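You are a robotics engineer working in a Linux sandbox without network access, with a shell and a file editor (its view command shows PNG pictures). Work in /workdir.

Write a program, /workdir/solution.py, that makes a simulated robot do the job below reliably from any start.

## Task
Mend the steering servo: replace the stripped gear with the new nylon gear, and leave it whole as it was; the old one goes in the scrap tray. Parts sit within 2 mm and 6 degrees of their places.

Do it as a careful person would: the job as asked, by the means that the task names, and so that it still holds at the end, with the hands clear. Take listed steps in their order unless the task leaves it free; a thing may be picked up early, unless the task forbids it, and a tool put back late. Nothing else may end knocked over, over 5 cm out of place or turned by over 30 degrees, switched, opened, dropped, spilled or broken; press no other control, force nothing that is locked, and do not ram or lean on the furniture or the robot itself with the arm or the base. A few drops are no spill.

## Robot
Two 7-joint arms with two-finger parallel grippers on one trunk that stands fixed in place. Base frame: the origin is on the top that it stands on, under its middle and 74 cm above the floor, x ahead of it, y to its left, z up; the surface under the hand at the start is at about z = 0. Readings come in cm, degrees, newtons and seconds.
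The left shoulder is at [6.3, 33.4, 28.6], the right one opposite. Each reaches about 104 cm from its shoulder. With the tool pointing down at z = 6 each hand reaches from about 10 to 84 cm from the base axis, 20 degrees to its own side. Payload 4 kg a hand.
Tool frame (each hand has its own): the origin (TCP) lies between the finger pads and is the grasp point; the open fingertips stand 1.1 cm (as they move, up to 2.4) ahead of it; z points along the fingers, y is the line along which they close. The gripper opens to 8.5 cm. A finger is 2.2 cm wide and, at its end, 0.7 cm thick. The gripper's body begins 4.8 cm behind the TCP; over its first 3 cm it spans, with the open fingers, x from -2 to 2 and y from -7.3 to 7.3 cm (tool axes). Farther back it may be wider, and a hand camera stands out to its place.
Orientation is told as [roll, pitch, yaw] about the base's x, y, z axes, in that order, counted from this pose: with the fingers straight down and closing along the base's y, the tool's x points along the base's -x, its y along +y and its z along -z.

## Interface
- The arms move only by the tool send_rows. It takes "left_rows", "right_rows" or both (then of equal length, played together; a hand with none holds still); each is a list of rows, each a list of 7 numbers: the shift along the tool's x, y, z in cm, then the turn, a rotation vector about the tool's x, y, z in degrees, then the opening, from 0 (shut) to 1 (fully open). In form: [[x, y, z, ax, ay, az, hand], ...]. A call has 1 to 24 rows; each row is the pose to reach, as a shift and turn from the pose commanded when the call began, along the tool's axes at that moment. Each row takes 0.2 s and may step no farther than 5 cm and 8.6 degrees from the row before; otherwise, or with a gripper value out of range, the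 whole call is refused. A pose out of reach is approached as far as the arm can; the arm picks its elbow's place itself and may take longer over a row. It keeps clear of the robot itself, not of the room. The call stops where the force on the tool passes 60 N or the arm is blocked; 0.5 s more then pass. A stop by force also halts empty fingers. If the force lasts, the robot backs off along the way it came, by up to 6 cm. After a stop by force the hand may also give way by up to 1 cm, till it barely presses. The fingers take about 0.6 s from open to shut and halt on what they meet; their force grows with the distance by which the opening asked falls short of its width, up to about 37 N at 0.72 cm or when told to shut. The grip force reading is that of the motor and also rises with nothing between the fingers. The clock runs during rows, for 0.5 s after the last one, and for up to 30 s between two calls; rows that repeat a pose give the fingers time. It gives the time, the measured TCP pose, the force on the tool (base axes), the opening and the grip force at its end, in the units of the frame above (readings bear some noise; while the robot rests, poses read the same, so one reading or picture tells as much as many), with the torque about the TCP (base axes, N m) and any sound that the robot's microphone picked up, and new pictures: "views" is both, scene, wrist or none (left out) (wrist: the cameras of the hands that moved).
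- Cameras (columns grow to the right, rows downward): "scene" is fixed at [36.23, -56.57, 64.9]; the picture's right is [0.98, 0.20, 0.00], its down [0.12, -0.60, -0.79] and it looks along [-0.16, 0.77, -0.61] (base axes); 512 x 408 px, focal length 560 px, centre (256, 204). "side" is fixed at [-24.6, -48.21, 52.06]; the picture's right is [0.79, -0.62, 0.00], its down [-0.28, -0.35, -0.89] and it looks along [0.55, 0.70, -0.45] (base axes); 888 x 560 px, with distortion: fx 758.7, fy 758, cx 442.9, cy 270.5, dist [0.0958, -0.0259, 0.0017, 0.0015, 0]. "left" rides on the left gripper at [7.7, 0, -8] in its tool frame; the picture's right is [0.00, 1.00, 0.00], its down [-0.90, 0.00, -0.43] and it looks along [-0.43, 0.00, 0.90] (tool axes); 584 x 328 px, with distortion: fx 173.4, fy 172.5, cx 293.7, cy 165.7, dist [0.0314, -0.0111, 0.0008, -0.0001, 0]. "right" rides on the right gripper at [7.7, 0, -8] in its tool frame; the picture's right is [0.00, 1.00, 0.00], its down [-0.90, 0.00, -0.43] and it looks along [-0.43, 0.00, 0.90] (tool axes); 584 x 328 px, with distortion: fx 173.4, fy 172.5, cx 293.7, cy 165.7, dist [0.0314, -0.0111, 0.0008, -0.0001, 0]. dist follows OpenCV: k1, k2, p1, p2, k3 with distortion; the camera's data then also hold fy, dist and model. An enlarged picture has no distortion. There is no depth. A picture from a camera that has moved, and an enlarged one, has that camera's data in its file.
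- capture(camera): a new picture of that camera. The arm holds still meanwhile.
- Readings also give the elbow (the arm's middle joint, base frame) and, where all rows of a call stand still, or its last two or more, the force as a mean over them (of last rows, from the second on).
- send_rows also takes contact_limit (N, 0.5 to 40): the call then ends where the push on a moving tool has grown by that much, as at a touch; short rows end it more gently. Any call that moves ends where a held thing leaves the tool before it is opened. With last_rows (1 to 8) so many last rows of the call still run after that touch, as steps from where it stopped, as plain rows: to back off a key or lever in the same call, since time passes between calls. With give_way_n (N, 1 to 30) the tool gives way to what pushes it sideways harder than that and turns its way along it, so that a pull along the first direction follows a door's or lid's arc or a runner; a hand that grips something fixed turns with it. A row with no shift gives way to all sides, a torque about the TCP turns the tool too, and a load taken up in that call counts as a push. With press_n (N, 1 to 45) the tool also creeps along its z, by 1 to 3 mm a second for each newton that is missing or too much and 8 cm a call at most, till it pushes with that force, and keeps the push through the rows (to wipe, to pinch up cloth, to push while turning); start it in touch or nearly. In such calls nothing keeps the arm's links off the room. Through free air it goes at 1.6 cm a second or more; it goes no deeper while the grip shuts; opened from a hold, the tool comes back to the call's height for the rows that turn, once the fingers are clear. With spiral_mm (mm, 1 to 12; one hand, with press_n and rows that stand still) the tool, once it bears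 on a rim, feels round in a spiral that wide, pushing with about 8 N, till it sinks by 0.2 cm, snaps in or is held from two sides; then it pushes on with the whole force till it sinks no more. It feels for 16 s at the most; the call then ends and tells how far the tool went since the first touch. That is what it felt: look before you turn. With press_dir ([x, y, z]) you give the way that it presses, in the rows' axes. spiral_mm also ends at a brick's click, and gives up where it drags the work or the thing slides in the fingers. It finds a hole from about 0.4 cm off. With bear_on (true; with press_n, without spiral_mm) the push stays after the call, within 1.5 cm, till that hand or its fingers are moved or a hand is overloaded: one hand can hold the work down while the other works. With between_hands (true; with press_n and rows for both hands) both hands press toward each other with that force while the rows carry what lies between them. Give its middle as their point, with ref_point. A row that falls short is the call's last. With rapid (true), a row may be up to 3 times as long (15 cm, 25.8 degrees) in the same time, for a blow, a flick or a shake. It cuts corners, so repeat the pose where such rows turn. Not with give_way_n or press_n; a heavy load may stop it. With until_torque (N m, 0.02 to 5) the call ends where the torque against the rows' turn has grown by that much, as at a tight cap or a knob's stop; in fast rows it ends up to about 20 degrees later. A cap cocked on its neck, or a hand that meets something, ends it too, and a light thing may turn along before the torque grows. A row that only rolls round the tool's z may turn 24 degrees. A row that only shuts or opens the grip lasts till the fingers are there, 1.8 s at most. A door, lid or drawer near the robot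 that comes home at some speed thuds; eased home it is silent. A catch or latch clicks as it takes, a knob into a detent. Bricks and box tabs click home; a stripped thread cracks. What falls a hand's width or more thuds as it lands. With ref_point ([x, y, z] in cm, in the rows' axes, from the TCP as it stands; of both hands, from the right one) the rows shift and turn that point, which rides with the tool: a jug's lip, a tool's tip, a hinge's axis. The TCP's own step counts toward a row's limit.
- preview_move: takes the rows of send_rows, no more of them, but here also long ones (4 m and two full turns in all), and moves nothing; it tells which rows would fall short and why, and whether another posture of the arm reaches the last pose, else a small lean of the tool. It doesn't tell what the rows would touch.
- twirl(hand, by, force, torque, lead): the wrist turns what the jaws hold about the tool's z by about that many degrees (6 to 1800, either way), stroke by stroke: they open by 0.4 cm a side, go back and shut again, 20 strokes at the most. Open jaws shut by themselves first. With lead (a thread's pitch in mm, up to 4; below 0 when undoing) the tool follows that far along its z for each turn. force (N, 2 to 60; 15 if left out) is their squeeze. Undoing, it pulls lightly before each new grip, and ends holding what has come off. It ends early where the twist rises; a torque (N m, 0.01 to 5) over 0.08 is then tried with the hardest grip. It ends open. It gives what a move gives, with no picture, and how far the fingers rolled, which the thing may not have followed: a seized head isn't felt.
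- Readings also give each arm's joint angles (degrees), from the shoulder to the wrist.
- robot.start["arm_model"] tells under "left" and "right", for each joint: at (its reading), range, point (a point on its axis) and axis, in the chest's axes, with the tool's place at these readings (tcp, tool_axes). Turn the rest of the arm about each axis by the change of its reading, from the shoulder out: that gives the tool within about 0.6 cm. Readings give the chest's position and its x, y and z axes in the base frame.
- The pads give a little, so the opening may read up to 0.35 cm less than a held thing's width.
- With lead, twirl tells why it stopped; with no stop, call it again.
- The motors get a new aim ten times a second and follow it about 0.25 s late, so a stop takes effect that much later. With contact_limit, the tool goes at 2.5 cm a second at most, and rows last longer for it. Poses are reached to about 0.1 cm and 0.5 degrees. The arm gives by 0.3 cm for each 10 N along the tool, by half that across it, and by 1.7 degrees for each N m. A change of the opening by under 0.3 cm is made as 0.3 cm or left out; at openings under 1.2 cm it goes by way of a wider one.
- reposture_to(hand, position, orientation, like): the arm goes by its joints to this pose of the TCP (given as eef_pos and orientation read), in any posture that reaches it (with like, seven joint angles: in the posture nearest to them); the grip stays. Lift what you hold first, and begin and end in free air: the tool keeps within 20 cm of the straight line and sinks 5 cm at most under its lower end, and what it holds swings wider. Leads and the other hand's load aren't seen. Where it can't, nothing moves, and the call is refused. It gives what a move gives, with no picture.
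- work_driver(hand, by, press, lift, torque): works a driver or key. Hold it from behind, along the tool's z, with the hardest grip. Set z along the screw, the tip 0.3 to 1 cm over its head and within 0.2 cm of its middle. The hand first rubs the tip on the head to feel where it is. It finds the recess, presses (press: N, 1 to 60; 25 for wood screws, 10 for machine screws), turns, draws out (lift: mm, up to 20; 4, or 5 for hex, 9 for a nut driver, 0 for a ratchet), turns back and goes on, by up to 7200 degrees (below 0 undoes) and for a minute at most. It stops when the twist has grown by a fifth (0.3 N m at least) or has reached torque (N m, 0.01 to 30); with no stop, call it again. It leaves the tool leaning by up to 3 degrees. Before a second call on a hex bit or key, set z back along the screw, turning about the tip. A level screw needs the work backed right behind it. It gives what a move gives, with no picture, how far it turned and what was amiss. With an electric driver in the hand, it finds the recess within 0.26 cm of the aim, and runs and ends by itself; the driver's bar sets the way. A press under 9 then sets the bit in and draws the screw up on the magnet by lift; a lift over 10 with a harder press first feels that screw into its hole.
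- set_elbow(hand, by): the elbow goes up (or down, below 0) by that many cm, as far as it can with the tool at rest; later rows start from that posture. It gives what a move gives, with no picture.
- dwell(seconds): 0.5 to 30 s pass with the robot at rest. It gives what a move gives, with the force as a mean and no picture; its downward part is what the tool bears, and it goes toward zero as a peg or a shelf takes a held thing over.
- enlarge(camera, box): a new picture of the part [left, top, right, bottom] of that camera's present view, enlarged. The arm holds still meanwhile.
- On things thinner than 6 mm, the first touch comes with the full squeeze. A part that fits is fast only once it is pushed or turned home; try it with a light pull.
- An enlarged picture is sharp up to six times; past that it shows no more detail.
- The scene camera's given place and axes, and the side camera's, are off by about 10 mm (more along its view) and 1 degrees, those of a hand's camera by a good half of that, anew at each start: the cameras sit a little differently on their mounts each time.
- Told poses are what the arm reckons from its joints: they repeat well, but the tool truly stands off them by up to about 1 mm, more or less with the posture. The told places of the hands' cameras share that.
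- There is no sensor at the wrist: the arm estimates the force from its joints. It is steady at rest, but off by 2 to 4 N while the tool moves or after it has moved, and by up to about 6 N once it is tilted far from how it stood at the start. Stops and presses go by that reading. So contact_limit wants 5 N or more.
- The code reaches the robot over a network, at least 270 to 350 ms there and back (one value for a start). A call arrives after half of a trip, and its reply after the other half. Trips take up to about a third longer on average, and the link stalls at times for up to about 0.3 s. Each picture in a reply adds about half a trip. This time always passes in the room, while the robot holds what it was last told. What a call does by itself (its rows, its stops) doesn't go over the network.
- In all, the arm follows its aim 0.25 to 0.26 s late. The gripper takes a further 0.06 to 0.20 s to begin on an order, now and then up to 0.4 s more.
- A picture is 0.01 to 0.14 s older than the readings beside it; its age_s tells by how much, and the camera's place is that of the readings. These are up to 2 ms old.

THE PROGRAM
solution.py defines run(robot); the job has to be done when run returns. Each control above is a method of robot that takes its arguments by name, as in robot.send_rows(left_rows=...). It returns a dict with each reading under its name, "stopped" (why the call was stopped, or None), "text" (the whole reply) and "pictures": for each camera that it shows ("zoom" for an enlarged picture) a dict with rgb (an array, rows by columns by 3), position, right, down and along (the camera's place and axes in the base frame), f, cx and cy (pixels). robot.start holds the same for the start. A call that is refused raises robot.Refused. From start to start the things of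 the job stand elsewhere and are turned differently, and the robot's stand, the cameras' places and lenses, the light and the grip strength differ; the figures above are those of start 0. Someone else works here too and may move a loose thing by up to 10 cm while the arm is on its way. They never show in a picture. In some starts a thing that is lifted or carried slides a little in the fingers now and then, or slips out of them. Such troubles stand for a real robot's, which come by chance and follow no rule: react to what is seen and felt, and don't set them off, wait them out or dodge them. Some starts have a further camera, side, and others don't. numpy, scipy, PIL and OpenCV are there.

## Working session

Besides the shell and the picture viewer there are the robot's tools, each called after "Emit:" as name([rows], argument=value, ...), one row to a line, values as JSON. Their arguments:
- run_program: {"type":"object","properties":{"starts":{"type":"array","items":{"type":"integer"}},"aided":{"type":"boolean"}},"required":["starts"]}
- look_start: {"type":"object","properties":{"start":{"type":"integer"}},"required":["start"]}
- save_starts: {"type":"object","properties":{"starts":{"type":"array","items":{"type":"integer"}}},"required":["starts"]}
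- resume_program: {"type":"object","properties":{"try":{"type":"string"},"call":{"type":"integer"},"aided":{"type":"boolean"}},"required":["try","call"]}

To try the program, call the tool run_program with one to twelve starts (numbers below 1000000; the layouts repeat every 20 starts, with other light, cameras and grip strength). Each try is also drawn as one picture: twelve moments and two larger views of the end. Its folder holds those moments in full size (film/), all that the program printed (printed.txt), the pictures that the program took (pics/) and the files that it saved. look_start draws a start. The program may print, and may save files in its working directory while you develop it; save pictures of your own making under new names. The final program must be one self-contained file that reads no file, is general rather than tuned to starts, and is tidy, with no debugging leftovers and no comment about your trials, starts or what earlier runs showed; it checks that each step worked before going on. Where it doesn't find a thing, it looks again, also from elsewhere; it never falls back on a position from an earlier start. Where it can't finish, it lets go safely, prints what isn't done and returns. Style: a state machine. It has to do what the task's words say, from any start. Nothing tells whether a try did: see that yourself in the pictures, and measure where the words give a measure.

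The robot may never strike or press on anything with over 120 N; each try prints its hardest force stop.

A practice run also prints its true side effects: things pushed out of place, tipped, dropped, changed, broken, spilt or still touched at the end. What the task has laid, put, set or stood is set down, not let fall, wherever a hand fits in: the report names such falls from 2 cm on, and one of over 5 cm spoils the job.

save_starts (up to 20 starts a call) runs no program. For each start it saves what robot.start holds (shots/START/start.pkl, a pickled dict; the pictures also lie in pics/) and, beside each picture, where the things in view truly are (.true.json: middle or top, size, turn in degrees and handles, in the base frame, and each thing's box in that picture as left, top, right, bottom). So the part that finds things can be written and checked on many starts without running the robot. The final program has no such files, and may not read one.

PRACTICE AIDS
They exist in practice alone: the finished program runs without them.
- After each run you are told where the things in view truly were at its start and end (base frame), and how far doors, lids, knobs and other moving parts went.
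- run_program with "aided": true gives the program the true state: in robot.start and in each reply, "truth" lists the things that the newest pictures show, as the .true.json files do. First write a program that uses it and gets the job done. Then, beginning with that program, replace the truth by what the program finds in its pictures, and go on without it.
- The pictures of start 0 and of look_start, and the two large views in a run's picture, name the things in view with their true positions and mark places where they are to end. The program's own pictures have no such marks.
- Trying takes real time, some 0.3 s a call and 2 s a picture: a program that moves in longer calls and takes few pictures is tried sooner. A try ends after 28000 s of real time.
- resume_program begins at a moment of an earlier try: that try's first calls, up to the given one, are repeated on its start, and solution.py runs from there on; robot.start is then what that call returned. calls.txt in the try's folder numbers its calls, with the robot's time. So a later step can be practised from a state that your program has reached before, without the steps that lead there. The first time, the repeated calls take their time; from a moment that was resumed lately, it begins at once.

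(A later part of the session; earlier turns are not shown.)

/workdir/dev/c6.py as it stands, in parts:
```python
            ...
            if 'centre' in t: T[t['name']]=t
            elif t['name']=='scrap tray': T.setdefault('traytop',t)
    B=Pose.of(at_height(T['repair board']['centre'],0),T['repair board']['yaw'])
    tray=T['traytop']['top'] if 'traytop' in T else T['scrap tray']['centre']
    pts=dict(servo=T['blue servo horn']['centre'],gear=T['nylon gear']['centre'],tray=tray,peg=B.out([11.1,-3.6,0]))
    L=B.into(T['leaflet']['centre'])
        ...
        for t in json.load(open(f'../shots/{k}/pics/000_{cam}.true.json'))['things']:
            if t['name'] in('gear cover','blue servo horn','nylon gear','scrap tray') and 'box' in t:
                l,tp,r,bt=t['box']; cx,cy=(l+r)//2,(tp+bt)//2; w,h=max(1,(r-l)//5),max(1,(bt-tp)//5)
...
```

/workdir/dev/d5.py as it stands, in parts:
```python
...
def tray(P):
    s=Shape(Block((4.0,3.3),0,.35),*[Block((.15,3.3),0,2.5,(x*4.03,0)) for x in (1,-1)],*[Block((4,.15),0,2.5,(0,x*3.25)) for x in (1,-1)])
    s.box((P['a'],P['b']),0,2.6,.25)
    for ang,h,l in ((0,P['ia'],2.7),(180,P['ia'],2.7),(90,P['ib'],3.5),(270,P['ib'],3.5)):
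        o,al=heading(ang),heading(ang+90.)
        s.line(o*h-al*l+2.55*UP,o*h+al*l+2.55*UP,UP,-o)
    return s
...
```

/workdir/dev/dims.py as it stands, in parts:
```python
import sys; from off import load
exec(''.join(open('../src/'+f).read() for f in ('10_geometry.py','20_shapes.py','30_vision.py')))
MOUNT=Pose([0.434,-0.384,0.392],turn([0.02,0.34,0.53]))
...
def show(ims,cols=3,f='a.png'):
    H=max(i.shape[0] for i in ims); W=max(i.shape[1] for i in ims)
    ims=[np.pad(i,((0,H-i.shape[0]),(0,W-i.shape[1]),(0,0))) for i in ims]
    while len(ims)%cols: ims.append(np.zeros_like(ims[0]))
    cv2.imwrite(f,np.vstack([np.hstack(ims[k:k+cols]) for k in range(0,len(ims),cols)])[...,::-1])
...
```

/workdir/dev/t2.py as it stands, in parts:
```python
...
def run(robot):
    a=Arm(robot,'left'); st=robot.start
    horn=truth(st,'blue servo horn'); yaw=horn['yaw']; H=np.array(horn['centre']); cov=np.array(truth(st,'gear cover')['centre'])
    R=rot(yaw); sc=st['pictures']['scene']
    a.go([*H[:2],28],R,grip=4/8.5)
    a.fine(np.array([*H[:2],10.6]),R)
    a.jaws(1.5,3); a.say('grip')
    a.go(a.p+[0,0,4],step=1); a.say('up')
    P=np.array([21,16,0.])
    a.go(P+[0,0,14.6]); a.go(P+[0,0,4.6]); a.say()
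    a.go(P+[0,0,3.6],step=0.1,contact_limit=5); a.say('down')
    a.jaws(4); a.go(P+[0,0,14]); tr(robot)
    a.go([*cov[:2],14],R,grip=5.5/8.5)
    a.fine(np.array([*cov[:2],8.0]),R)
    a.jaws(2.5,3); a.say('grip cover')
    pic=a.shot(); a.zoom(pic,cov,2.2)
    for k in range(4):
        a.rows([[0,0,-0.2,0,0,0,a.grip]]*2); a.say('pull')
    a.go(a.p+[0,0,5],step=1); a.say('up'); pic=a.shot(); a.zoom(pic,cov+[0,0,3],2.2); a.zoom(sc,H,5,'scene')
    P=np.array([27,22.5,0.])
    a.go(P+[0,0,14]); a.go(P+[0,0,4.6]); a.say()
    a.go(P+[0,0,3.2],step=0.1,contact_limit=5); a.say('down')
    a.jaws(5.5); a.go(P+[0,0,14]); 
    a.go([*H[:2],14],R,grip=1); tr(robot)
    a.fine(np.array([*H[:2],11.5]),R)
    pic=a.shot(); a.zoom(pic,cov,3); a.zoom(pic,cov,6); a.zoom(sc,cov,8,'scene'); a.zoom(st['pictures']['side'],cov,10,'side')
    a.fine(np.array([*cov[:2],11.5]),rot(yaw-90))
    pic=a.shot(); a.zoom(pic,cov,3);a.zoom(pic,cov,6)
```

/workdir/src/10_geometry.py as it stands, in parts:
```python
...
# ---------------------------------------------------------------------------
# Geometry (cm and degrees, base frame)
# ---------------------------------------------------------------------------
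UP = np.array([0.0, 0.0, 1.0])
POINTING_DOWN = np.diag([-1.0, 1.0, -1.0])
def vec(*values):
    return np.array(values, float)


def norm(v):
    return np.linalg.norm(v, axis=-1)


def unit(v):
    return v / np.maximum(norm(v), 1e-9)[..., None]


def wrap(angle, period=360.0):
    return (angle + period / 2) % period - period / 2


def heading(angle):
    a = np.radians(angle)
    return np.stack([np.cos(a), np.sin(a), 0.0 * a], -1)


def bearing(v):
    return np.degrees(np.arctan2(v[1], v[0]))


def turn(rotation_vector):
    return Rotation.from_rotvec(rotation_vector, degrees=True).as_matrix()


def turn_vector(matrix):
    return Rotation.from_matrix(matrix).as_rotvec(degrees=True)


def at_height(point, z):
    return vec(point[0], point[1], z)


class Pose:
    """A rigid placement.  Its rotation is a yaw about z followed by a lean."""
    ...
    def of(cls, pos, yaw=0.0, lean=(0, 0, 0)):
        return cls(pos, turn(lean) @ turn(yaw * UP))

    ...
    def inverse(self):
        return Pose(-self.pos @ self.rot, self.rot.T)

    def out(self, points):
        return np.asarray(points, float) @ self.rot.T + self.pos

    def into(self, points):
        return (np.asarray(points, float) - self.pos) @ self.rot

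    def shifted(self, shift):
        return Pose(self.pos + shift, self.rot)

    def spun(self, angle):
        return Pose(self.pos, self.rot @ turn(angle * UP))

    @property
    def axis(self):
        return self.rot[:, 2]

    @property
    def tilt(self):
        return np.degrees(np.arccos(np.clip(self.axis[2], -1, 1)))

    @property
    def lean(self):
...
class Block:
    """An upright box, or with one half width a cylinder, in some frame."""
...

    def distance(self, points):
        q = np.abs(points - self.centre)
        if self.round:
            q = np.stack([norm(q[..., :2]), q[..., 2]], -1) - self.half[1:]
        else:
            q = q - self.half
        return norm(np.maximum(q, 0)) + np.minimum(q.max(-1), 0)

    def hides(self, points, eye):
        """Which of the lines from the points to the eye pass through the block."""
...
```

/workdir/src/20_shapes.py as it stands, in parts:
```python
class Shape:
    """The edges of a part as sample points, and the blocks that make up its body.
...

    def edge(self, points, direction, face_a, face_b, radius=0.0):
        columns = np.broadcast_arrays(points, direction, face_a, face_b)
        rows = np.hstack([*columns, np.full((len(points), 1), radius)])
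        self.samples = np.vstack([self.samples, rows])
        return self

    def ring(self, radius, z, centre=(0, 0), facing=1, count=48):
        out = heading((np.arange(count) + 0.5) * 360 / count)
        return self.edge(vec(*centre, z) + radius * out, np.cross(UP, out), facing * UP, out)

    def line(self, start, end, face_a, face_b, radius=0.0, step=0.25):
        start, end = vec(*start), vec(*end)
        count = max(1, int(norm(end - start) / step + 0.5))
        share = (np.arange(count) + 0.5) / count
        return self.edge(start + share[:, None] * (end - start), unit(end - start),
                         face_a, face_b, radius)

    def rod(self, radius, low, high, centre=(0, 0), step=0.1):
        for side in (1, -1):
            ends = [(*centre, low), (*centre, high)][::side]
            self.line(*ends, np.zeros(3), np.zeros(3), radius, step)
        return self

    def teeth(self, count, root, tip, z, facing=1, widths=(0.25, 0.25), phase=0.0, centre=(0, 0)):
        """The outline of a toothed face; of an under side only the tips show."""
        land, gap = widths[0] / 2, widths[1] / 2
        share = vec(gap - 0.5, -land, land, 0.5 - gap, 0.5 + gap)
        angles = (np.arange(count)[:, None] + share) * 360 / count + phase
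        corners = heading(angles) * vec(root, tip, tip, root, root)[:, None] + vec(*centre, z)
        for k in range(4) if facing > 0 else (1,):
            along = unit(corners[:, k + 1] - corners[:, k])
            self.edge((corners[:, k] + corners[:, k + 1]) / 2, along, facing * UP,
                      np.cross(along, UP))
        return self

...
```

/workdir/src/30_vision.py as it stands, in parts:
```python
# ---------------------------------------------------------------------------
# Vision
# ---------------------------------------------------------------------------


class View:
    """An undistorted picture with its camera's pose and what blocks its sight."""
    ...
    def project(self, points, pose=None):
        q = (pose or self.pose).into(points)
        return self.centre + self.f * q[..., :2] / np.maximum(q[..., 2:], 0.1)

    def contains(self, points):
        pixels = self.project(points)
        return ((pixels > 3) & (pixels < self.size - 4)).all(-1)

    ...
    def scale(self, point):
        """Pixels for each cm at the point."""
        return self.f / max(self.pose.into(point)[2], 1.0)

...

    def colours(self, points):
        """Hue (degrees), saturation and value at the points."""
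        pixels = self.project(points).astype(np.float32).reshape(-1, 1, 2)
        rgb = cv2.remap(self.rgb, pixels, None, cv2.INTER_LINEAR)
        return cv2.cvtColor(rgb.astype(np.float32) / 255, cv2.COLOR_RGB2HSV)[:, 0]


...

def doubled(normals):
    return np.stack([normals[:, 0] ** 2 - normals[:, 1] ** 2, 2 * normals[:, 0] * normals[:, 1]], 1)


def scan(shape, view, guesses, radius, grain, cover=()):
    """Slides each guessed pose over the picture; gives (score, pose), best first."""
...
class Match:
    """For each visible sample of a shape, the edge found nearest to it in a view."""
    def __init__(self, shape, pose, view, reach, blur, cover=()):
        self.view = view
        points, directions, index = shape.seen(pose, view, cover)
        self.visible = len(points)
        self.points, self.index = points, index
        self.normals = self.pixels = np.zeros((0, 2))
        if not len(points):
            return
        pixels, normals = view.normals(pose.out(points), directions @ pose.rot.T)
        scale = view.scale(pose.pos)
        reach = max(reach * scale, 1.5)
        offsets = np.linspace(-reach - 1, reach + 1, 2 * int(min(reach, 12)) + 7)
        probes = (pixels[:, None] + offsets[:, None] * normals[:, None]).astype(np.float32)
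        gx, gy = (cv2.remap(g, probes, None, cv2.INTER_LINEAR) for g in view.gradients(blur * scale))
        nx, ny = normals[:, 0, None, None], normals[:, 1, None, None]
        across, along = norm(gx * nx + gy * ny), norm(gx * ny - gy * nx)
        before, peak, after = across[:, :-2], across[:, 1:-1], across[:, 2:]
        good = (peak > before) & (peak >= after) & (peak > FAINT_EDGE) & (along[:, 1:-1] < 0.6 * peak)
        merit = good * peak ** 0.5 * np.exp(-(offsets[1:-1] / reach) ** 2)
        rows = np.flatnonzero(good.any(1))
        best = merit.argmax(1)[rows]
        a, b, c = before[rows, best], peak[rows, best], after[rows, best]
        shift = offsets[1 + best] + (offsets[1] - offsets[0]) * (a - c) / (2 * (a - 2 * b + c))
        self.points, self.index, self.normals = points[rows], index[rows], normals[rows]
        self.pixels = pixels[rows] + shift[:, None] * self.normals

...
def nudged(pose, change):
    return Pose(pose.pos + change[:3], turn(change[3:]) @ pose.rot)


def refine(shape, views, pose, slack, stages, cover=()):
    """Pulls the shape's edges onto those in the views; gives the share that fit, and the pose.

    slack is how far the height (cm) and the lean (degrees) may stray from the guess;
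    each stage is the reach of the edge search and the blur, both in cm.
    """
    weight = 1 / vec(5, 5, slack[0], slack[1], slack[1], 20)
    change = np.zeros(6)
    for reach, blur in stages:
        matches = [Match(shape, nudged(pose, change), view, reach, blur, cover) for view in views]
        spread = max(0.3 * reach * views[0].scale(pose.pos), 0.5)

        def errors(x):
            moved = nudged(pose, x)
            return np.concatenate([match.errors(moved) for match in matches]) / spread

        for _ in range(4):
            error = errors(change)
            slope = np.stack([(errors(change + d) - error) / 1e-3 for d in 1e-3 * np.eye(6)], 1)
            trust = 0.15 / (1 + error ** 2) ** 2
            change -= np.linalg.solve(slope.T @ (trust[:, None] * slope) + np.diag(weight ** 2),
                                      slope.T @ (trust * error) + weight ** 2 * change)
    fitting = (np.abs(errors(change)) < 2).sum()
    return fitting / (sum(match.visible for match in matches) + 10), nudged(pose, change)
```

```bash
cd /workdir/src; cat > 00_head.py <<'E'
"""Mend the steering servo: swap its stripped gear for the nylon one and close it again.

Every thing is found by fitting the edges of its model to pictures from a hand camera.
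A state machine then moves one part at a time, and looks after each move to see that
the part is where it should be.  Lengths are in cm, angles in degrees, forces in N.
"""

from dataclasses import dataclass, replace
from enum import Enum, auto

import cv2
import numpy as np
from scipy.optimize import least_squares
from scipy.spatial.transform import Rotation

E
python - <<'E'
s=open('10_geometry.py').read()
s=s[s.index('# ----'):].replace('# Geometry (cm and degrees, base frame)','# Geometry')
s=s.replace('''    @property
    def axis(self):''','''    def swung(self, rotation_vector, pivot):
        rot = turn(rotation_vector)
        return Pose(pivot + rot @ (self.pos - pivot), rot @ self.rot)

    def angle_to(self, other):
        return norm(turn_vector(self.rot.T @ other.rot))

    @property
    def axis(self):''')
s=s.replace('''    def distance(self, points):''','''    def shifted(self, shift):
        block = Block(self.half[0] if self.round else self.half[:2], -self.half[2], self.half[2])
        block.centre = self.centre + shift
        return block

    def corners(self):
        """Points along the rims of the bottom and of the top."""
        rim = heading(np.arange(0, 360, 15 if self.round else 45))
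        rim = rim if self.round else np.round(rim)
        return self.centre + self.half * np.vstack([rim - UP, rim + UP])

    def distance(self, points):''')
open('10_geometry.py','w').write(s)

s=open('20_shapes.py').read()
s=s.replace('''        """The outline of a toothed face; of an under side only the tips show."""''','''        """The outline of a toothed face; from behind, only the tips of the teeth show."""''')
s=s.replace('''        for k in range(4) if facing > 0 else (1,):
            along = unit(corners[:, k + 1] - corners[:, k])
            self.edge((corners[:, k] + corners[:, k + 1]) / 2, along, facing * UP,
                      np.cross(along, UP))
''','''        for k in range(4):
            along = unit(corners[:, k + 1] - corners[:, k])
            flank = np.cross(along, UP) if k == 1 else facing * UP
            self.edge((corners[:, k] + corners[:, k + 1]) / 2, along, facing * UP, flank)
''')
s=s.replace('''    def edge(self, points''','''    def plus(self, other=None, shift=(0, 0, 0)):
        """A copy, to which another shape may be joined."""
        other = other or Shape()
        shape = Shape(*self.blocks, *(block.shifted(shift) for block in other.blocks))
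        shape.samples = np.vstack([self.samples, other.samples + np.pad(shift, (0, 10))])
        return shape

    def edge(self, points''')
open('20_shapes.py','w').write(s)

s=open('30_vision.py').read()
a=s.index('    def colours('); b=s.index('def doubled(')
s=s[:a]+'''    def clear(self, points):
        """Which of the points lie in the picture with nothing before them."""
        clear = self.contains(points)
        for frame, blocks in self.cover:
            for block in blocks:
                clear &= ~block.hides(frame.into(points), frame.into(self.pose.pos))
        return clear

    def colours(self, points):
        """The tints at a grid of points."""
        pixels = self.project(points).astype(np.float32)
        return tint(cv2.remap(self.rgb, pixels, None, cv2.INTER_LINEAR))


def tint(rgb):
    """Redness, blueness and brightness; a change of the light only adds to these."""
    red, green, blue = np.moveaxis(np.log(np.asarray(rgb, float) + 10), -1, 0)
    return np.stack([red - green, blue - green, (red + green + blue) / 3], -1)


def likeness(tints, colour):
    wanted = tint(colour)
    spread = 0.12 + 0.25 * norm(wanted[:2])
    return np.exp(-0.5 * norm((tints - wanted) / vec(spread, spread, 0.5)) ** 2)


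def bluish(tints):
    return (tints[..., 0] < -0.05) & (tints[..., 1] > 0.04)


'''+s[b:]
s=s.replace('''# Vision
# ---------------------------------------------------------------------------
''','''# Vision
# ---------------------------------------------------------------------------

FAINT_EDGE = 0.07
''')
s=s.replace('def refine(shape, views, pose','def refine(shape, view, pose').replace("onto those in the views;","onto those in the view;")
s=s.replace('''        matches = [Match(shape, nudged(pose, change), view, reach, blur, cover) for view in views]
        spread = max(0.3 * reach * views[0].scale(pose.pos), 0.5)

        def errors(x):
            moved = nudged(pose, x)
            return np.concatenate([match.errors(moved) for match in matches]) / spread
''','''        match = Match(shape, nudged(pose, change), view, reach, blur, cover)
        spread = max(0.3 * reach * view.scale(pose.pos), 0.5)

        def errors(x):
            return match.errors(nudged(pose, x)) / spread
''').replace("(sum(match.visible for match in matches) + 10)","(match.visible + 10)")
s=s.replace('''        self.points, self.index = points, index
        self.normals''','''        self.points, self.index = points, index
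        self.normals''')
s+='''

def locate(model, view, guesses, radius, slack, cover=()):
    """Finds the model near one of the guessed poses; gives the share that fit, and the pose."""
    best = 0.0, None
    for _, pose in scan(model.outline, view, guesses, radius, 0.09, cover)[:3]:
        stages = (0.5, 0.1), (0.25, 0.1), (0.15, 0.08)
        _, pose = refine(model.outline, view, pose, slack, stages, cover)
        spins = np.linspace(-0.5, 0.5, 21) * model.period if model.round else [0.0]
        for _, pose in scan(model.detail, view, [pose.spun(s) for s in spins], 0.35, 0.03, cover)[:1]:
            stages = (0.1, 0.03), (0.06, 0.02), (0.04, 0.015), (0.04, 0.015)
            share, pose = refine(model.detail, view, pose, slack, stages, cover)
            if share > best[0]:
                best = share, pose
    return best


def solve_mount(sightings, mount):
    """From (match, pose) pairs of one upright thing: the camera's mount, the thing, the misfit."""
    first = sightings[0][1]

    def unpack(x):
        pose = Pose.of((first.pos[0] + x[6], first.pos[1] + x[7], BOARD_TOP), first.yaw + x[8])
        return nudged(mount, x[:6]), pose, x[9:].reshape(-1, 3)

    def errors(x):
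        camera, pose, strays = unpack(x)
        misses = [match.errors(pose.shifted(stray), match.view.told @ camera) / 3
                  for (match, _), stray in zip(sightings, strays)]
        return np.concatenate([*misses, x[:6] / 1.0, strays.ravel() / 0.03])

    camera, pose, strays = unpack(least_squares(errors, np.zeros(9 + 3 * len(sightings))).x)
    return camera, pose, norm(strays).max()


def grid(xs, ys, z):
    x, y = np.meshgrid(xs, ys)
    return np.dstack([x, y, np.full(x.shape, z)])


def find_board(view):
    """The board's frame: on the table, x along the board and y away from the robot."""
    step = 0.4
    points = grid(np.arange(-10, 75, step), np.arange(-45, 55, step), BOARD_TOP)
    blue = cv2.morphologyEx(bluish(view.colours(points)).astype(np.uint8), cv2.MORPH_OPEN,
                            np.ones((5, 5)))
    count, labels = cv2.connectedComponents(blue)
    for label in range(1, count):
        region = points[labels == label][:, :2].astype(np.float32)
        centre, size, angle = cv2.minAreaRect(region)
        if size[0] < size[1]:
            size, angle = size[::-1], angle + 90
        filled = len(region) * step ** 2 > 0.5 * np.prod(2 * BOARD_HALF)
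        if filled and np.abs(size - 2 * BOARD_HALF).max() < 3:
            board = Pose.of((*centre, 0), angle)
            return board if board.into(vec(0, 0, 0))[1] < 0 else board.spun(180)
    return None


def spots(view, board, model, height):
    """Places on and round the board that have the model's colour and size: (strength, point)."""
    step = 0.25
    points = board.out(grid(np.arange(-36, 36, step), np.arange(-28, 16, step), height))
    tints = view.colours(points)
    clear = view.clear(points.reshape(-1, 3)).reshape(points.shape[:2])
    plain = clear & bluish(tints)
    if plain.sum() < 100:
        return []
    tints += tint(BOARD_COLOUR) - np.median(tints[plain], 0)
    like = likeness(tints, model.colour) * clear
    size = model.radius / step
    strength = cv2.GaussianBlur(like, (0, 0), 0.5 * size) - cv2.GaussianBlur(like, (0, 0), 1.3 * size)
    peaks = (strength > 0.03) & (strength == cv2.dilate(strength, np.ones((int(2 * size),) * 2)))
    return list(zip(strength[peaks], points[peaks]))
'''
open('30_vision.py','w').write(s)
E
cat > 25_models.py <<'E'


# ---------------------------------------------------------------------------
# The things of the job.  Each model has its origin at its foot, with z up.
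# ---------------------------------------------------------------------------

BOARD_TOP = 1.1
BOARD_HALF = vec(22.0, 9.5)
BOARD_COLOUR = (99, 130, 158)
PIN_SPACING = 1.7
DECK = 4.4
PEG_SHOULDER = 0.5
PEG_ENTRY = 1.0
TRAY_FLOOR = 0.4
TRAY_INSIDE = vec(3.8, 3.0)


@dataclass
class Model:
    plain: Shape        # the edges that look the same however a round thing is spun
    outline: Shape      # these and smooth stand-ins for the teeth, for the coarse search
    detail: Shape       # all edges
    colour: tuple
    period: float = 360.0       # the spin after which it looks the same
    tilts: tuple = (0.0,)       # the tilts at which it can lie

    def __post_init__(self):
        self.blocks = self.plain.blocks
        self.corners = np.vstack([block.corners() for block in self.blocks])
        self.radius = norm(self.corners[:, :2]).max()
        self.height = self.corners[:, 2].max()
        self.round = self.period < 90

    def resting(self, pose, support):
        """The pose, raised or lowered till the thing touches a surface of that height."""
        return pose.shifted((support - pose.out(self.corners)[:, 2].min()) * UP)


@dataclass
class Handling:
    seat: np.ndarray    # its foot's place in the servo
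    entry: float        # how far above that it comes free
    grip: float         # the height at which it is gripped
    depth: float        # how far the fingertips reach past that
    width: float
    pitch: float        # it fits its seat at spins this far apart
    snaps: bool = False


def wheel(shape, low, high, centre=(0, 0), phase=0.0):
    for z, facing in ((high, 1), (low, -1)):
        shape.teeth(36, 1.15, 1.258, z, facing, (0.27, 0.18), phase, centre)
    return shape


def pinion(shape, z, centre=(0, 0), phase=0.0):
    return shape.teeth(12, 0.388, 0.494, z, 1, (0.28, 0.23), phase, centre)


def gear_model(colour):
    low, high, top = 0.467, 0.943, 1.6
    plain = Shape(Block(0.45, 0, low), Block(1.14, low, high), Block(0.4, high, top))
    plain.ring(0.165, top, count=20)
    outline = plain.plus().ring(1.2, high).ring(1.22, low, facing=-1).ring(0.44, top, count=20)
    detail = pinion(wheel(plain.plus(), low, high), top, phase=-2.5)
    return Model(plain, outline, detail, colour, 30.0, (0.0, 34.0, 137.0, 180.0))


def output_gear_model():
    low, high, collar, top = 1.03, 1.53, 2.32, 3.25
    plain = Shape(Block(0.45, 0, collar), Block(1.14, low, high), Block(0.36, collar, top - 0.02))
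    plain.rod(0.467, 1.65, 2.25).rod(0.379, 2.5, 3.1)
    plain.ring(0.379, top - 0.097, count=24).ring(0.292, top, count=20)
    outline = plain.plus().ring(1.2, high).ring(1.22, low, facing=-1)
    return Model(plain, outline, wheel(plain.plus(), low, high), (170, 165, 160), 10.0,
                 (0.0, 57.0, 114.0))


def horn_model():
    low, top = 0.835, 1.25
    plain = Shape(Block(0.55, 0, low), Block(1.27, low, top))
    plain.ring(1.293, top).ring(1.293, low, facing=-1)
    detail = plain.plus()
    for angle in range(0, 360, 45):
        detail.ring(0.115, top, 0.954 * heading(angle)[:2], count=8)
    return Model(plain, plain, detail, (48, 81, 148), 45.0, (0.0, 50.0, 180.0))


def cover_model():
    top = 2.47
    shape = Shape(Block((3.92, 1.66), 0, top - 0.06))
    shape.box((4.01, 1.752), 0.07, top, 0.16).ring(0.52, top, (1.9, 0), count=24)
    return Model(shape, shape, shape, (168, 55, 52), 360.0, (0.0, 90.0, -90.0, 180.0))


def servo_model():
    plate, clamp, brass = 1.0, 2.145, (-PIN_SPACING, 0)
    plain = Shape(Block((5.7, 3.5), 0, plate - 0.05), Block((3.95, 1.7), 0, 4.1, (-0.2, 0)),
                  Block((3.7, 1.5), 0, DECK, (-0.2, 0)), Block(1.14, DECK, 4.72, brass),
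                  Block(0.42, DECK, 5.3, brass), Block((3.15, 2.6), 0, clamp - 0.05))
    plain.box((5.8, 3.6), 0, plate, 0.15, foot=False)
    for side in (1, -1):
        plain.box((3.215, 0.43), plate, clamp, 0.05, (0, 2.215 * side), foot=False)
        plain.line((1.71 + 0.59 * side, -3.5, plate), (1.71, -2.7, plate), UP, UP, step=0.12)
        for end in (1, -1):
            plain.ring(0.31, 2.28, (2.4 * end, 2.2 * side), count=12)
    outline = plain.plus().ring(1.2, 4.736, brass)
    detail = pinion(wheel(plain.plus(), DECK, 4.736, brass, 3.8), 5.325, brass, 11.4)
    detail.teeth(9, 0.222, 0.32, 4.83, 1, (0.28, 0.23), 14.9, (-3.268, 0))
    return Model(plain, outline, detail, (70, 70, 70))


def peg_model():
    shape = Shape(Block(0.98, 0, PEG_SHOULDER - 0.02), Block(0.13, 0, PEG_SHOULDER + PEG_ENTRY))
    shape.ring(1.02, PEG_SHOULDER).ring(1.05, 0, facing=-1).rod(0.145, 0.7, 1.3)
    return Model(shape, shape, shape, (202, 164, 116), 0.0)


def tray_model():
    top = 2.6
    shape = Shape(Block((4.0, 3.3), 0, TRAY_FLOOR))
    shape.box((4.2, 3.52), 0, top, 0.25, foot=False)
    for side in (1, -1):
        shape.blocks += [Block((0.15, 3.35), 0, top - 0.1, (4.0 * side, 0)),
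                         Block((4.05, 0.15), 0, top - 0.1, (0, 3.3 * side))]
        shape.line((3.88 * side, -2.7, 2.55), (3.88 * side, 2.7, 2.55), UP, vec(-side, 0, 0))
        shape.line((-3.5, 3.2 * side, 2.55), (3.5, 3.2 * side, 2.55), UP, vec(0, -side, 0))
    return Model(shape, shape, shape, (236, 200, 53), 180.0)


class Thing:
    """Something on the bench, with what it sits on and where; without a place it is lost."""

    def __init__(self, name, model, handling=None):
        self.name, self.model, self.handling = name, model, handling
        self.home = handling and Pose(handling.seat)
        self.host = self.place = None

    @property
    def pose(self):
        if self.host is None or self.place is None:
            return self.place
        return self.host.pose and self.host.pose @ self.place

    @property
    def middle(self):
        return self.pose.out(self.model.height / 2 * UP)

    def put(self, pose, host=None):
        self.host = host
        self.place = host.pose.inverse() @ pose if host else pose
E
cat > 40_hand.py <<'E'


# ---------------------------------------------------------------------------
# The hands.  A hand's frame is that of its tool, turned so that z points up.
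# ---------------------------------------------------------------------------

FULL_OPENING = 8.5
WRIST_HEIGHT = 31.0
TOUCH = 6.0


class Setback(Exception):
    """A step did not work as meant; the job goes on from what is known now."""


def fingertip(opening):
    """How far the fingertips stand ahead of the TCP."""
    return np.sqrt(32.7 - (opening / 2 - 0.6) ** 2) - 3.3


def finger_blocks(opening):
    tip, half = -fingertip(opening), opening / 2
    blocks = [Block((2.2, 7.0), 4.8, 9.0)]
    for side in (1, -1):
        blocks += [Block((1.1, 0.37), tip, tip + 3.8, (0, side * (half + 0.35))),
                   Block((0.8, 0.45), tip + 0.8, tip + 3.8, (0, side * (half + 1.15))),
                   Block((1.5, 1.8), tip + 3.8, 4.8, (0, side * (half + 1.9)))]
    return blocks


def hand_points(*openings):
    """Points on the fingers at these openings, on the camera and on the wrist."""
    blocks = [Block((2.2, 2.5), 6.5, 11.0, (-7.7, 0)), Block(5.0, 9.0, WRIST_HEIGHT)]
    for opening in openings:
        blocks += finger_blocks(opening)
    return np.vstack([block.corners() for block in blocks])


class Hand:
    def __init__(self, robot, side):
        self.robot, self.side = robot, side
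        self.reading = robot.start
        self.shoulder = vec(*robot.start["chest position"]) + robot.start["arm_model"][side]["point"][1]
        self.lens = View(robot.start["pictures"][side])
        self.camera = self.pose.inverse() @ self.lens.told
        self.mount = Pose()
        self.calibrated = False
        self.aim = self.pose
        self.asked = FULL_OPENING
        self.barred = []

    def read(self, name):
        return np.array(self.reading[f"{self.side}_{name}"], float)

    @property
    def pose(self):
        rotation = Rotation.from_euler("xyz", self.read("orientation"), degrees=True)
        return Pose(self.read("eef_pos"), rotation.as_matrix())

    @property
    def opening(self):
        return float(self.read("grip_width"))

    def heard(self, sound):
        return any("heard" in line and sound in line for line in self.reading["text"].splitlines())

    def twist(self, pose):
        """How far the wrist is rolled from the middle of its range."""
        return wrap(pose.yaw - bearing(pose.pos - self.shoulder) + 180)

    def strain(self, pose):
        """A cost that grows toward the ends of the arm's reach."""
        span = norm(pose.out(WRIST_HEIGHT * UP) - self.shoulder)
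        return (0.7 * max(29 - span, 0, span - 70) + max(abs(self.twist(pose)) - 125, 0) / 8
                + pose.tilt / 10)

    def route(self, start, goal, step, turn_step=8.0):
        """Poses from start to goal that swing round the shoulder and keep the wrist in range."""
        twists = [self.twist(start), self.twist(goal)]
        if start is self.aim:
            roll = self.read("joint angles")[6] * (1 if self.side == "right" else -1)
            twists[0] = roll + wrap(twists[0] - roll)
        if abs(twists[1] - twists[0]) > 345:
            twists[1] = twists[0] + wrap(twists[1] - twists[0])
        ends = [vec(norm((pose.pos - self.shoulder)[:2]), bearing(pose.pos - self.shoulder),
                    pose.pos[2], twist, *pose.lean) for pose, twist in zip((start, goal), twists)]
        change = ends[1] - ends[0]
        length = norm(vec(change[0], np.radians(change[1]) * max(ends[0][0], ends[1][0]), change[2]))
        turning = abs(change[1] + change[3]) + norm(change[4:])
        count = int(max(length / step, turning / turn_step)) + 1
        return [Pose.of(at_height(self.shoulder + radius * heading(azimuth), z),
                        azimuth + twist - 180, lean)
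                for radius, azimuth, z, twist, *lean in np.linspace(*ends, count + 1)[1:]]

    def rows(self, poses):
        steps = [self.aim.inverse() @ pose for pose in poses]
        rows = [[*POINTING_DOWN @ step.pos, *POINTING_DOWN @ turn_vector(step.rot),
                 self.asked / FULL_OPENING] for step in steps]
        return {f"{self.side}_rows": np.array(rows).tolist()}

    def reaches(self, goal, height):
        """Whether the arm can get to the goal by way of that height."""
        if any(norm(goal.pos - pose.pos) < 1.5 and goal.angle_to(pose) < 12 for pose in self.barred):
            return False
        above = Pose(at_height(goal.pos, max(goal.pos[2], height)), goal.rot)
        rows = self.rows([*self.route(self.aim, above, 12.0, 40.0), goal])
        if "every row is in reach" in self.robot.preview_move(**rows)["text"]:
            return True
        self.barred.append(goal)
        return False

    def send(self, poses, **options):
        """Plays the poses; says whether the call ran to its end."""
        for first in range(0, len(poses), 20):
            chunk = poses[first:first + 20]
            self.reading = self.robot.send_rows(**self.rows(chunk), **options)
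            self.aim = chunk[-1]
            if self.reading["stopped"] or norm(self.pose.pos - self.aim.pos) > 1.5:
                self.aim = self.pose
                return False
        return True

    def move(self, goal, step=3.0):
        """Goes through free air to the goal."""
        for _ in range(2):
            if not self.send([*self.route(self.aim, goal, step), goal]):
                break
            miss = np.r_[self.pose.pos - goal.pos, turn_vector(self.pose.rot @ goal.rot.T)]
            if norm(miss[:3]) < 0.3 and norm(miss[3:]) < 1.5:
                self.aim = nudged(goal, 0.3 * miss)
                return
            self.aim = self.pose
        raise Setback(f"the {self.side} hand did not get where it was sent")

    def rise(self, height, step=3.0):
        if self.aim.pos[2] < height - 0.3:
            self.move(Pose(at_height(self.aim.pos, height), self.aim.rot), step)

    def travel(self, goal, height):
        """Goes to the goal, crossing the bench no lower than that height."""
        self.rise(height)
        if goal.pos[2] < height:
            self.move(Pose(at_height(goal.pos, height), goal.rot))
        self.move(goal)

    def sink(self, depth, step, limit=TOUCH):
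        """Goes straight down by that much, or till it touches; says whether it touched."""
        start, count = self.aim, int(depth / step) + 1
        poses = [start.shifted(-drop * UP) for drop in np.linspace(0, depth, count + 1)[1:]]
        if self.send(poses, contact_limit=limit):
            return False
        self.aim = Pose(at_height(start.pos, self.pose.pos[2]), start.rot)
        return True

    def press(self, force, rows=8):
        start = self.aim
        self.send([start] * rows, press_n=force)
        self.aim = Pose(at_height(start.pos, self.pose.pos[2]), start.rot)

    def jaws(self, opening):
        opening = float(np.clip(opening, 0, FULL_OPENING))
        if abs(opening - self.asked) > 0.05:
            self.asked = opening
            self.send([self.aim])

    def look(self, point=None, radius=None):
        """An enlarged picture of what lies within the radius of the point, or the whole view."""
        middle, half = self.lens.size / 2, self.lens.size / 2
        if point is not None:
            camera = self.pose @ self.camera @ self.mount
            distance = norm(point - camera.pos)
            depth = max(camera.into(point)[2], 1.0)
            half = half * np.clip(self.lens.f * radius * distance / depth ** 2 / half[1], 1 / 6, 1)
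            middle = np.clip(self.lens.project(point, camera), half, self.lens.size - half)
        box = np.round([*middle - half, *middle + half]).astype(int).tolist()
        picture = self.robot.enlarge(camera=self.side, box=box)["pictures"]["zoom"]
        return View(picture, self.mount, [(self.pose, finger_blocks(self.opening))])
E
```

```text
(no output)
```

```bash
cd /workdir/src; python - <<'E'
s=open('30_vision.py').read()
s=s.replace('''    for _, pose in scan(model.outline, view, guesses, radius, 0.09, cover)[:3]:
        stages = (0.5, 0.1), (0.25, 0.1), (0.15, 0.08)
''','''    grain = max(0.09, 0.04 * model.radius)
    for _, pose in scan(model.outline, view, guesses, radius, grain, cover)[:3]:
        stages = (4 * grain, grain), (2 * grain, grain), (0.15, 0.08)
''')
s=s.replace('''            board = Pose.of((*centre, 0), angle)
            return board if''','''            stages = (1.5, 0.3), (0.8, 0.2), (0.5, 0.0)
            edges = Shape().box(BOARD_HALF, 0, BOARD_TOP, 0.01, step=1.0, foot=False)
            edges.samples[:, 12] = 0
            _, board = refine(edges, view, Pose.of((*centre, 0), angle), FLAT, stages)
            return board if''').replace('''            edges = Shape().box(BOARD_HALF, 0, BOARD_TOP, 0.01, step=1.0, foot=False)
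            edges.samples[:, 12] = 0
''','''            edges = Shape().box(BOARD_HALF, 0, BOARD_TOP, 0.0, step=1.0, foot=False)
''')
s=s.replace('''FAINT_EDGE = 0.07
''','''FAINT_EDGE = 0.07
FLAT = (0.003, 0.03)        # the slack in height and lean of a thing that stands flat
FREE = (0.4, 6.0)           # and of one that may lie anyhow
''')
open('30_vision.py','w').write(s)
E
cat > 50_bench.py <<'E'


# ---------------------------------------------------------------------------
# What is known of the bench, and the choice of grasps and places
# ---------------------------------------------------------------------------

TRAVEL_HEIGHT = 14.0
LEAFLET_FOOT = 12.0         # the leaflet and the wall, from the board's middle line
LEAFLET_SLOPE = 0.6
WALL = 31.0
JAW_PLAY = 1.1
HOPELESS = 100.0


@dataclass
class Plan:
    grasp: Pose     # the hand, in the frame of the part
    berth: Pose     # where the part is to end, in the frame of its host or of the base


class Bench:
    def __init__(self):
        self.board = None
        self.servo = Thing("servo", servo_model())
        self.tray = Thing("scrap tray", tray_model())
        self.peg = Thing("peg", peg_model())
        gear = Handling(vec(0, 0, DECK), 1.7, 0.7, 0.48, 2.3, 10.0, 30.0)
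        self.nylon = Thing("nylon gear", gear_model((245, 243, 231)), gear)
        self.stripped = Thing("stripped gear", gear_model((114, 86, 56)), gear)
        self.output = Thing("output gear", output_gear_model(),
                            Handling(vec(PIN_SPACING, 0, DECK), 1.35, 1.28, 0.6, 2.3, 10.0))
        self.cover = Thing("gear cover", cover_model(),
                           Handling(vec(-0.2, 0, 4.08), 3.6, 1.5, 1.0, 3.5, 360.0, snaps=True))
        self.horn = Thing("servo horn", horn_model(),
                          Handling(vec(PIN_SPACING, 0, 6.79), 0.9, 1.04, 0.72, 2.58, 45.0))
        self.parts = [self.horn, self.cover, self.output, self.stripped, self.nylon]
        self.things = [self.servo, self.tray, self.peg, *self.parts]
        for part in self.parts[:-1]:
            part.host, part.place = self.servo, part.home
        self.spoilt_spots = []

    def seated(self):
        return [part for part in self.parts if part.host is self.servo]

    def appearance(self, thing):
        """The thing's model; that of the servo takes in the parts that sit in it."""
        model = thing.model
        for part in self.seated() if thing is self.servo else ():
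            shapes = (shape.plus(part.model.plain, part.home.pos)
                      for shape in (model.plain, model.outline, model.detail))
            model = Model(*shapes, part.model.colour if part is self.cover else model.colour)
        return model

    def solids(self, near, without=()):
        return [(thing.pose, thing.model.blocks) for thing in self.things
                if thing.pose and thing not in without and norm(thing.pose.pos - near) < 22]

    def ground(self, points):
        inside = (np.abs(self.board.into(points)[..., :2]) < BOARD_HALF).all(-1)
        return BOARD_TOP * inside

    def supports(self, point):
        """The heights of the surfaces on which a part near the point may lie."""
        around = at_height(point, 0) + 1.5 * heading(np.arange(0, 360, 90))
        heights = set(self.ground(around))
        for thing in (self.servo, self.tray, self.cover):
            for block in thing.model.blocks[:3] if thing.pose else ():
                top = thing.pose.out(block.centre + block.half * UP)[2]
                if block.distance(thing.pose.into(at_height(point, top))) < 1.0:
                    heights.add(round(top, 1))
        return sorted(heights)

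    def lying(self, thing, view, point):
        """Every way in which the thing may lie where the view shows the point."""
        model, poses = thing.model, []
        for tilt in model.tilts:
            step = 6 if not model.round else 360 if tilt in (0, 180) else 24
            for yaw in range(0, 180 if model.period == 180 else 360, step):
                poses.append(Pose.of((0, 0, 0), yaw, tilt * heading(yaw)))
        heights = [BOARD_TOP] if thing in (self.servo, self.peg) else self.supports(point)
        guesses = []
        for pose in (model.resting(pose, height) for pose in poses for height in heights):
            middle = pose.out(model.height / 2 * UP)
            guesses.append(pose.shifted(view.ground(view.project(point), middle[2]) - middle))
        return guesses

    def settle(self, thing, pose):
        """Notes the thing's pose, and what it sits in or on."""
        thing.put(pose)
        if not thing.handling:
            return
        if self.servo.pose:
            off = (self.servo.pose @ thing.home).inverse() @ pose
            spin = 0.0 if thing.model.round else off.yaw
            if norm(off.pos) < 0.18 and off.tilt < 4 and abs(spin) < 4:
                thing.put(pose, self.servo)
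        if self.peg.pose and norm(self.peg.pose.into(pose.pos) - PEG_SHOULDER * UP) < 0.4:
            thing.put(pose, self.peg)
        if self.tray.pose:
            inside = self.tray.pose.into(thing.middle)
            if (np.abs(inside[:2]) < TRAY_INSIDE).all() and inside[2] < 2.0:
                thing.put(pose, self.tray)

    def in_the_way(self, part):
        """Whether a loose part lies on the servo or close beside it."""
        if part.host or not part.pose:
            return False
        corners = self.servo.pose.into(part.pose.out(part.model.corners))
        return Block((5.0, 3.6), 0, 12).distance(corners).min() < 0

    def room(self, points):
        """How far the points stay from the leaflet and the wall behind it."""
        _, y, z = self.board.into(points).T
        return (np.minimum(LEAFLET_FOOT + LEAFLET_SLOPE * z, WALL) - y).min()

    def crowding(self, points, without=()):
        """A cost that grows as the points come near anything."""
        solids = self.solids(points.mean(0) * vec(1, 1, 0), without)
        solids.append((self.board, [Block(BOARD_HALF, 0, BOARD_TOP)]))
        low = points[points[:, 2] < TRAVEL_HEIGHT - 2]
        gaps = [self.room(points) / 3]
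        for frame, blocks in solids if len(low) else ():
            local = frame.into(low)
            gaps += [block.distance(local).min() for block in blocks]
        gaps = np.array(gaps)
        return 1.5 * (np.maximum(1.4 - gaps, 0) ** 2).sum() + HOPELESS * (gaps.min() < 0.02)

    def free_spots(self, part, hands):
        """The roomiest places on the board, handy to the servo, that the hands can reach."""
        reach = BOARD_HALF - part.model.radius - 1.0
        points = self.board.out(grid(*(np.arange(-r, r, 0.5) for r in reach), BOARD_TOP)).reshape(-1, 3)
        gap = np.full(len(points), 5.0 + part.model.radius)
        for thing in self.things:
            if thing.pose and thing is not part and not isinstance(thing.host, Hand):
                local = thing.pose.into(points) * vec(1, 1, 0)
                half = np.abs(thing.model.corners[:, :2]).max(0)
                gap = np.minimum(gap, Block(half, -1, 1).distance(local))
        cost = 0.08 * norm(points - self.servo.pose.pos) - gap
        for hand in hands:
            cost += 0.5 * np.maximum(30 - norm((points - hand.shoulder)[:, :2]), 0)
        for spot in self.spoilt_spots:
            cost += HOPELESS * (norm(points - spot) < 3)
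        first = points[cost.argmin()]
        return [first, points[(cost + HOPELESS * (norm(points - first) < 5)).argmin()]]

    def berths(self, part, host, hands):
        """The poses in which the part may be left on that host, each with a cost."""
        if host is self.servo:
            home = self.servo.pose @ part.home
            return [(2.0 * bool(spin % part.handling.alike), home.spun(spin))
                    for spin in np.arange(0, 360, part.handling.pitch)]
        if host:
            places = [host.pose.out((PEG_SHOULDER if host is self.peg else TRAY_FLOOR) * UP)]
        else:
            places = self.free_spots(part, hands)
        return [(rank, Pose.of(place, part.pose.yaw + spin))
                for rank, place in enumerate(places) for spin in range(0, 360, 20)]

    def grasps(self, part):
        """The poses in which a hand may take the part, each with a cost."""
        pose, handling = part.pose, part.handling
        tips = finger_blocks(handling.width)
        tips = np.vstack([tips[1].corners(), tips[4].corners()])
        if not part.model.round:
            frames = [pose, pose.spun(180)]
        elif pose.tilt < 8:
            frames = [pose.spun(spin - part.home.yaw) for spin in range(0, 360, 10)]
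        else:
            frames = [Pose.of(pose.pos, bearing(pose.axis) + spin, pose.lean / 2) for spin in (0, 180)]
        for frame in frames:
            for lean in (0, 12, -12, 22, -22) if pose.tilt < 8 else (0, 6, -6):
                for shift in (0, 0.4, -0.4):
                    grasp = Pose(pose.out(handling.grip * UP), frame.rot @ turn((0, lean, 0)))
                    grasp = grasp @ Pose((shift, 0, fingertip(handling.width) - handling.depth))
                    lowest = min(pose.into(grasp.out(tips))[:, 2].min(),
                                 grasp.out(tips)[:, 2].min() - pose.out(part.model.corners)[:, 2].min())
                    lift = max(0.2 - lowest, 0)
                    yield 1.2 * abs(shift) + 4 * lift, grasp.shifted(lift * grasp.axis)

    def plan(self, hand, part, host, hands):
        """The best way for the hand to take the part to the host, or None if there is none."""
        points = hand_points(part.handling.width, part.handling.width + JAW_PLAY)

        def cost(pose, start):
            return (hand.strain(pose) + self.crowding(pose.out(points), [part])
                    + abs(hand.twist(pose) - hand.twist(start)) / 150)

        held = part.host is hand
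        if held:
            grasps = [(0.0, hand.pose)]
        else:
            grasps = sorted(((extra + cost(grasp, hand.aim), grasp) for extra, grasp in self.grasps(part)),
                            key=lambda option: option[0])
            grasps = [option for option in grasps if option[0] < HOPELESS][:120]
        berths, options, costs = self.berths(part, host, hands), [], {}
        for grasp_cost, grasp in grasps:
            hold = part.pose.inverse() @ grasp
            for extra, berth in berths:
                goal = berth @ hold
                key = (*np.round(goal.pos, 1), *np.round(goal.rot[:2].ravel() * 30))
                if key not in costs:
                    costs[key] = cost(goal, goal)
                total = grasp_cost + extra + costs[key] + abs(hand.twist(goal) - hand.twist(grasp)) / 150
                options.append((total, grasp, goal, hold, berth))
        for total, grasp, goal, hold, berth in sorted(options, key=lambda option: option[0]):
            if total > HOPELESS:
                break
            if (held or hand.reaches(grasp, TRAVEL_HEIGHT)) and hand.reaches(goal, TRAVEL_HEIGHT):
                return Plan(hold, host.pose.inverse() @ berth if host else berth)
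        return None
E
python - <<'E'
s=open('25_models.py').read()
s=s.replace('''    snaps: bool = False''','''    alike: float = 360.0    # and is as it was at spins this far apart
    snaps: bool = False''')
open('25_models.py','w').write(s)
E
cat > 60_machine.py <<'E'


# ---------------------------------------------------------------------------
# The job
# ---------------------------------------------------------------------------

SURE_FIT = 0.42             # the share of a model's edges that must show in a picture
LOOK_HEIGHT = 20.0
OVERVIEW_HEIGHT = 28.0
REST_HEIGHT = 45.0
MOST_SETBACKS = 25


class State(Enum):
    SURVEY = auto()         # find the board, and move the other hand out of the way
    CHOOSE = auto()         # decide what comes next
    SEARCH = auto()         # find a thing whose place is not known
    CALIBRATE = auto()      # learn how the camera sits on the working hand
    PLAN = auto()           # choose the hand, the grasp and the place to go
    APPROACH = auto()       # go over the part and measure it
    GRASP = auto()          # take it and draw it free
    CARRY = auto()          # bring it over its place and measure that
    SET = auto()            # lower it till it is seated, and let go
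    CHECK = auto()          # see that it is where it should be
    INSPECT = auto()        # look over the finished work
    RECOVER = auto()        # get clear after a setback
    FINISH = auto()         # let go, withdraw and report
    DONE = auto()


class Stuck(Exception):
    """The job cannot go on."""


class Repair:
    def __init__(self, robot):
        self.robot = robot
        self.bench = Bench()
        self.hand, self.other = Hand(robot, "right"), Hand(robot, "left")
        self.part = self.host = self.plan = self.wanted = None
        self.handled = set()
        self.setbacks = 0

    def run(self):
        state = State.SURVEY
        while state is not State.DONE:
            try:
                state = getattr(self, state.name.lower())()
            except (Setback, self.robot.Refused) as setback:
                print(f"{state.name}: {setback}")
                self.setbacks += 1
                state = (State.DONE if state is State.FINISH else
                         State.FINISH if self.setbacks > MOST_SETBACKS else State.RECOVER)
            except Stuck as reason:
                print(f"{state.name}: {reason}")
                state = State.FINISH

    # -- states

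    def survey(self):
        pictures = self.robot.start["pictures"]
        views = [View(pictures[name]) for name in ("right", "left", "scene", "side") if name in pictures]
        boards = filter(None, map(find_board, views))
        self.bench.board = next(boards, None)
        for azimuth in (50, 30, 70):
            if not self.bench.board:
                point = at_height(self.hand.shoulder + 42 * heading(azimuth), REST_HEIGHT)
                self.hand.travel(Pose.of(point, azimuth - 120), REST_HEIGHT)
                self.bench.board = find_board(self.hand.look())
        if not self.bench.board:
            raise Stuck("the repair board is nowhere to be seen")
        self.rest(self.other)
        return State.CHOOSE

    def choose(self):
        bench = self.bench
        lost = [thing for thing in bench.things if not thing.place]
        if bench.servo.pose and not self.hand.calibrated:
            return State.CALIBRATE
        if lost:
            self.wanted = lost[0]
            return State.SEARCH
        if self.holding():
            return State.PLAN
        self.part, self.host = self.next_step()
        return State.PLAN if self.part else State.INSPECT

    def search(self):
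        bench, thing = self.bench, self.wanted
        model = bench.appearance(thing)
        stations = [(4, -3, None), (14, -6, 70), (-10, -4, -70), (18, -8, -70), (0, -8, 70), (-18, -6, 0)]
        for x, y, twist in stations:
            self.stand(bench.board.out((x, y, 0)), OVERVIEW_HEIGHT, twist)
            view = self.hand.look()
            bench.board = find_board(view) or bench.board
            places = spots(view, bench.board, model, BOARD_TOP + 0.6 * model.height)
            for _, point in sorted(places, key=lambda place: -self.promise(thing, *place))[:3]:
                self.stand(point, LOOK_HEIGHT)
                if self.measure_anew(thing, point):
                    return State.CHOOSE
        raise Stuck(f"the {thing.name} is nowhere to be seen")

    def calibrate(self):
        hand, servo = self.hand, self.bench.servo
        model, sightings = self.bench.appearance(servo), []
        first = 110 * np.sign(hand.twist(hand.aim))
        for k, twist in enumerate(np.linspace(first, -first, 5)):
            self.stand(servo.pose.pos, TRAVEL_HEIGHT + 6 * (k % 2), twist)
            view = hand.look(servo.middle, model.radius + 2)
            guesses = [servo.pose.spun(spin) for spin in (0, -3, 3)]
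            share, pose = locate(model, view, guesses, 2.0, (1.0, 1.5))
            if share > SURE_FIT:
                sightings.append((Match(model.detail, pose, view, 0.05, 0.015), pose))
                hand.mount, pose, misfit = solve_mount(sightings)
                servo.put(pose)
        if len(sightings) < 4 or misfit > 0.15:
            hand.mount = Pose()
            servo.put(None)
            raise Setback(f"the views of the {hand.side} camera do not agree")
        hand.calibrated = True
        return State.CHOOSE

    def plan_move(self):
        pass
E
```

```text
(no output)
```

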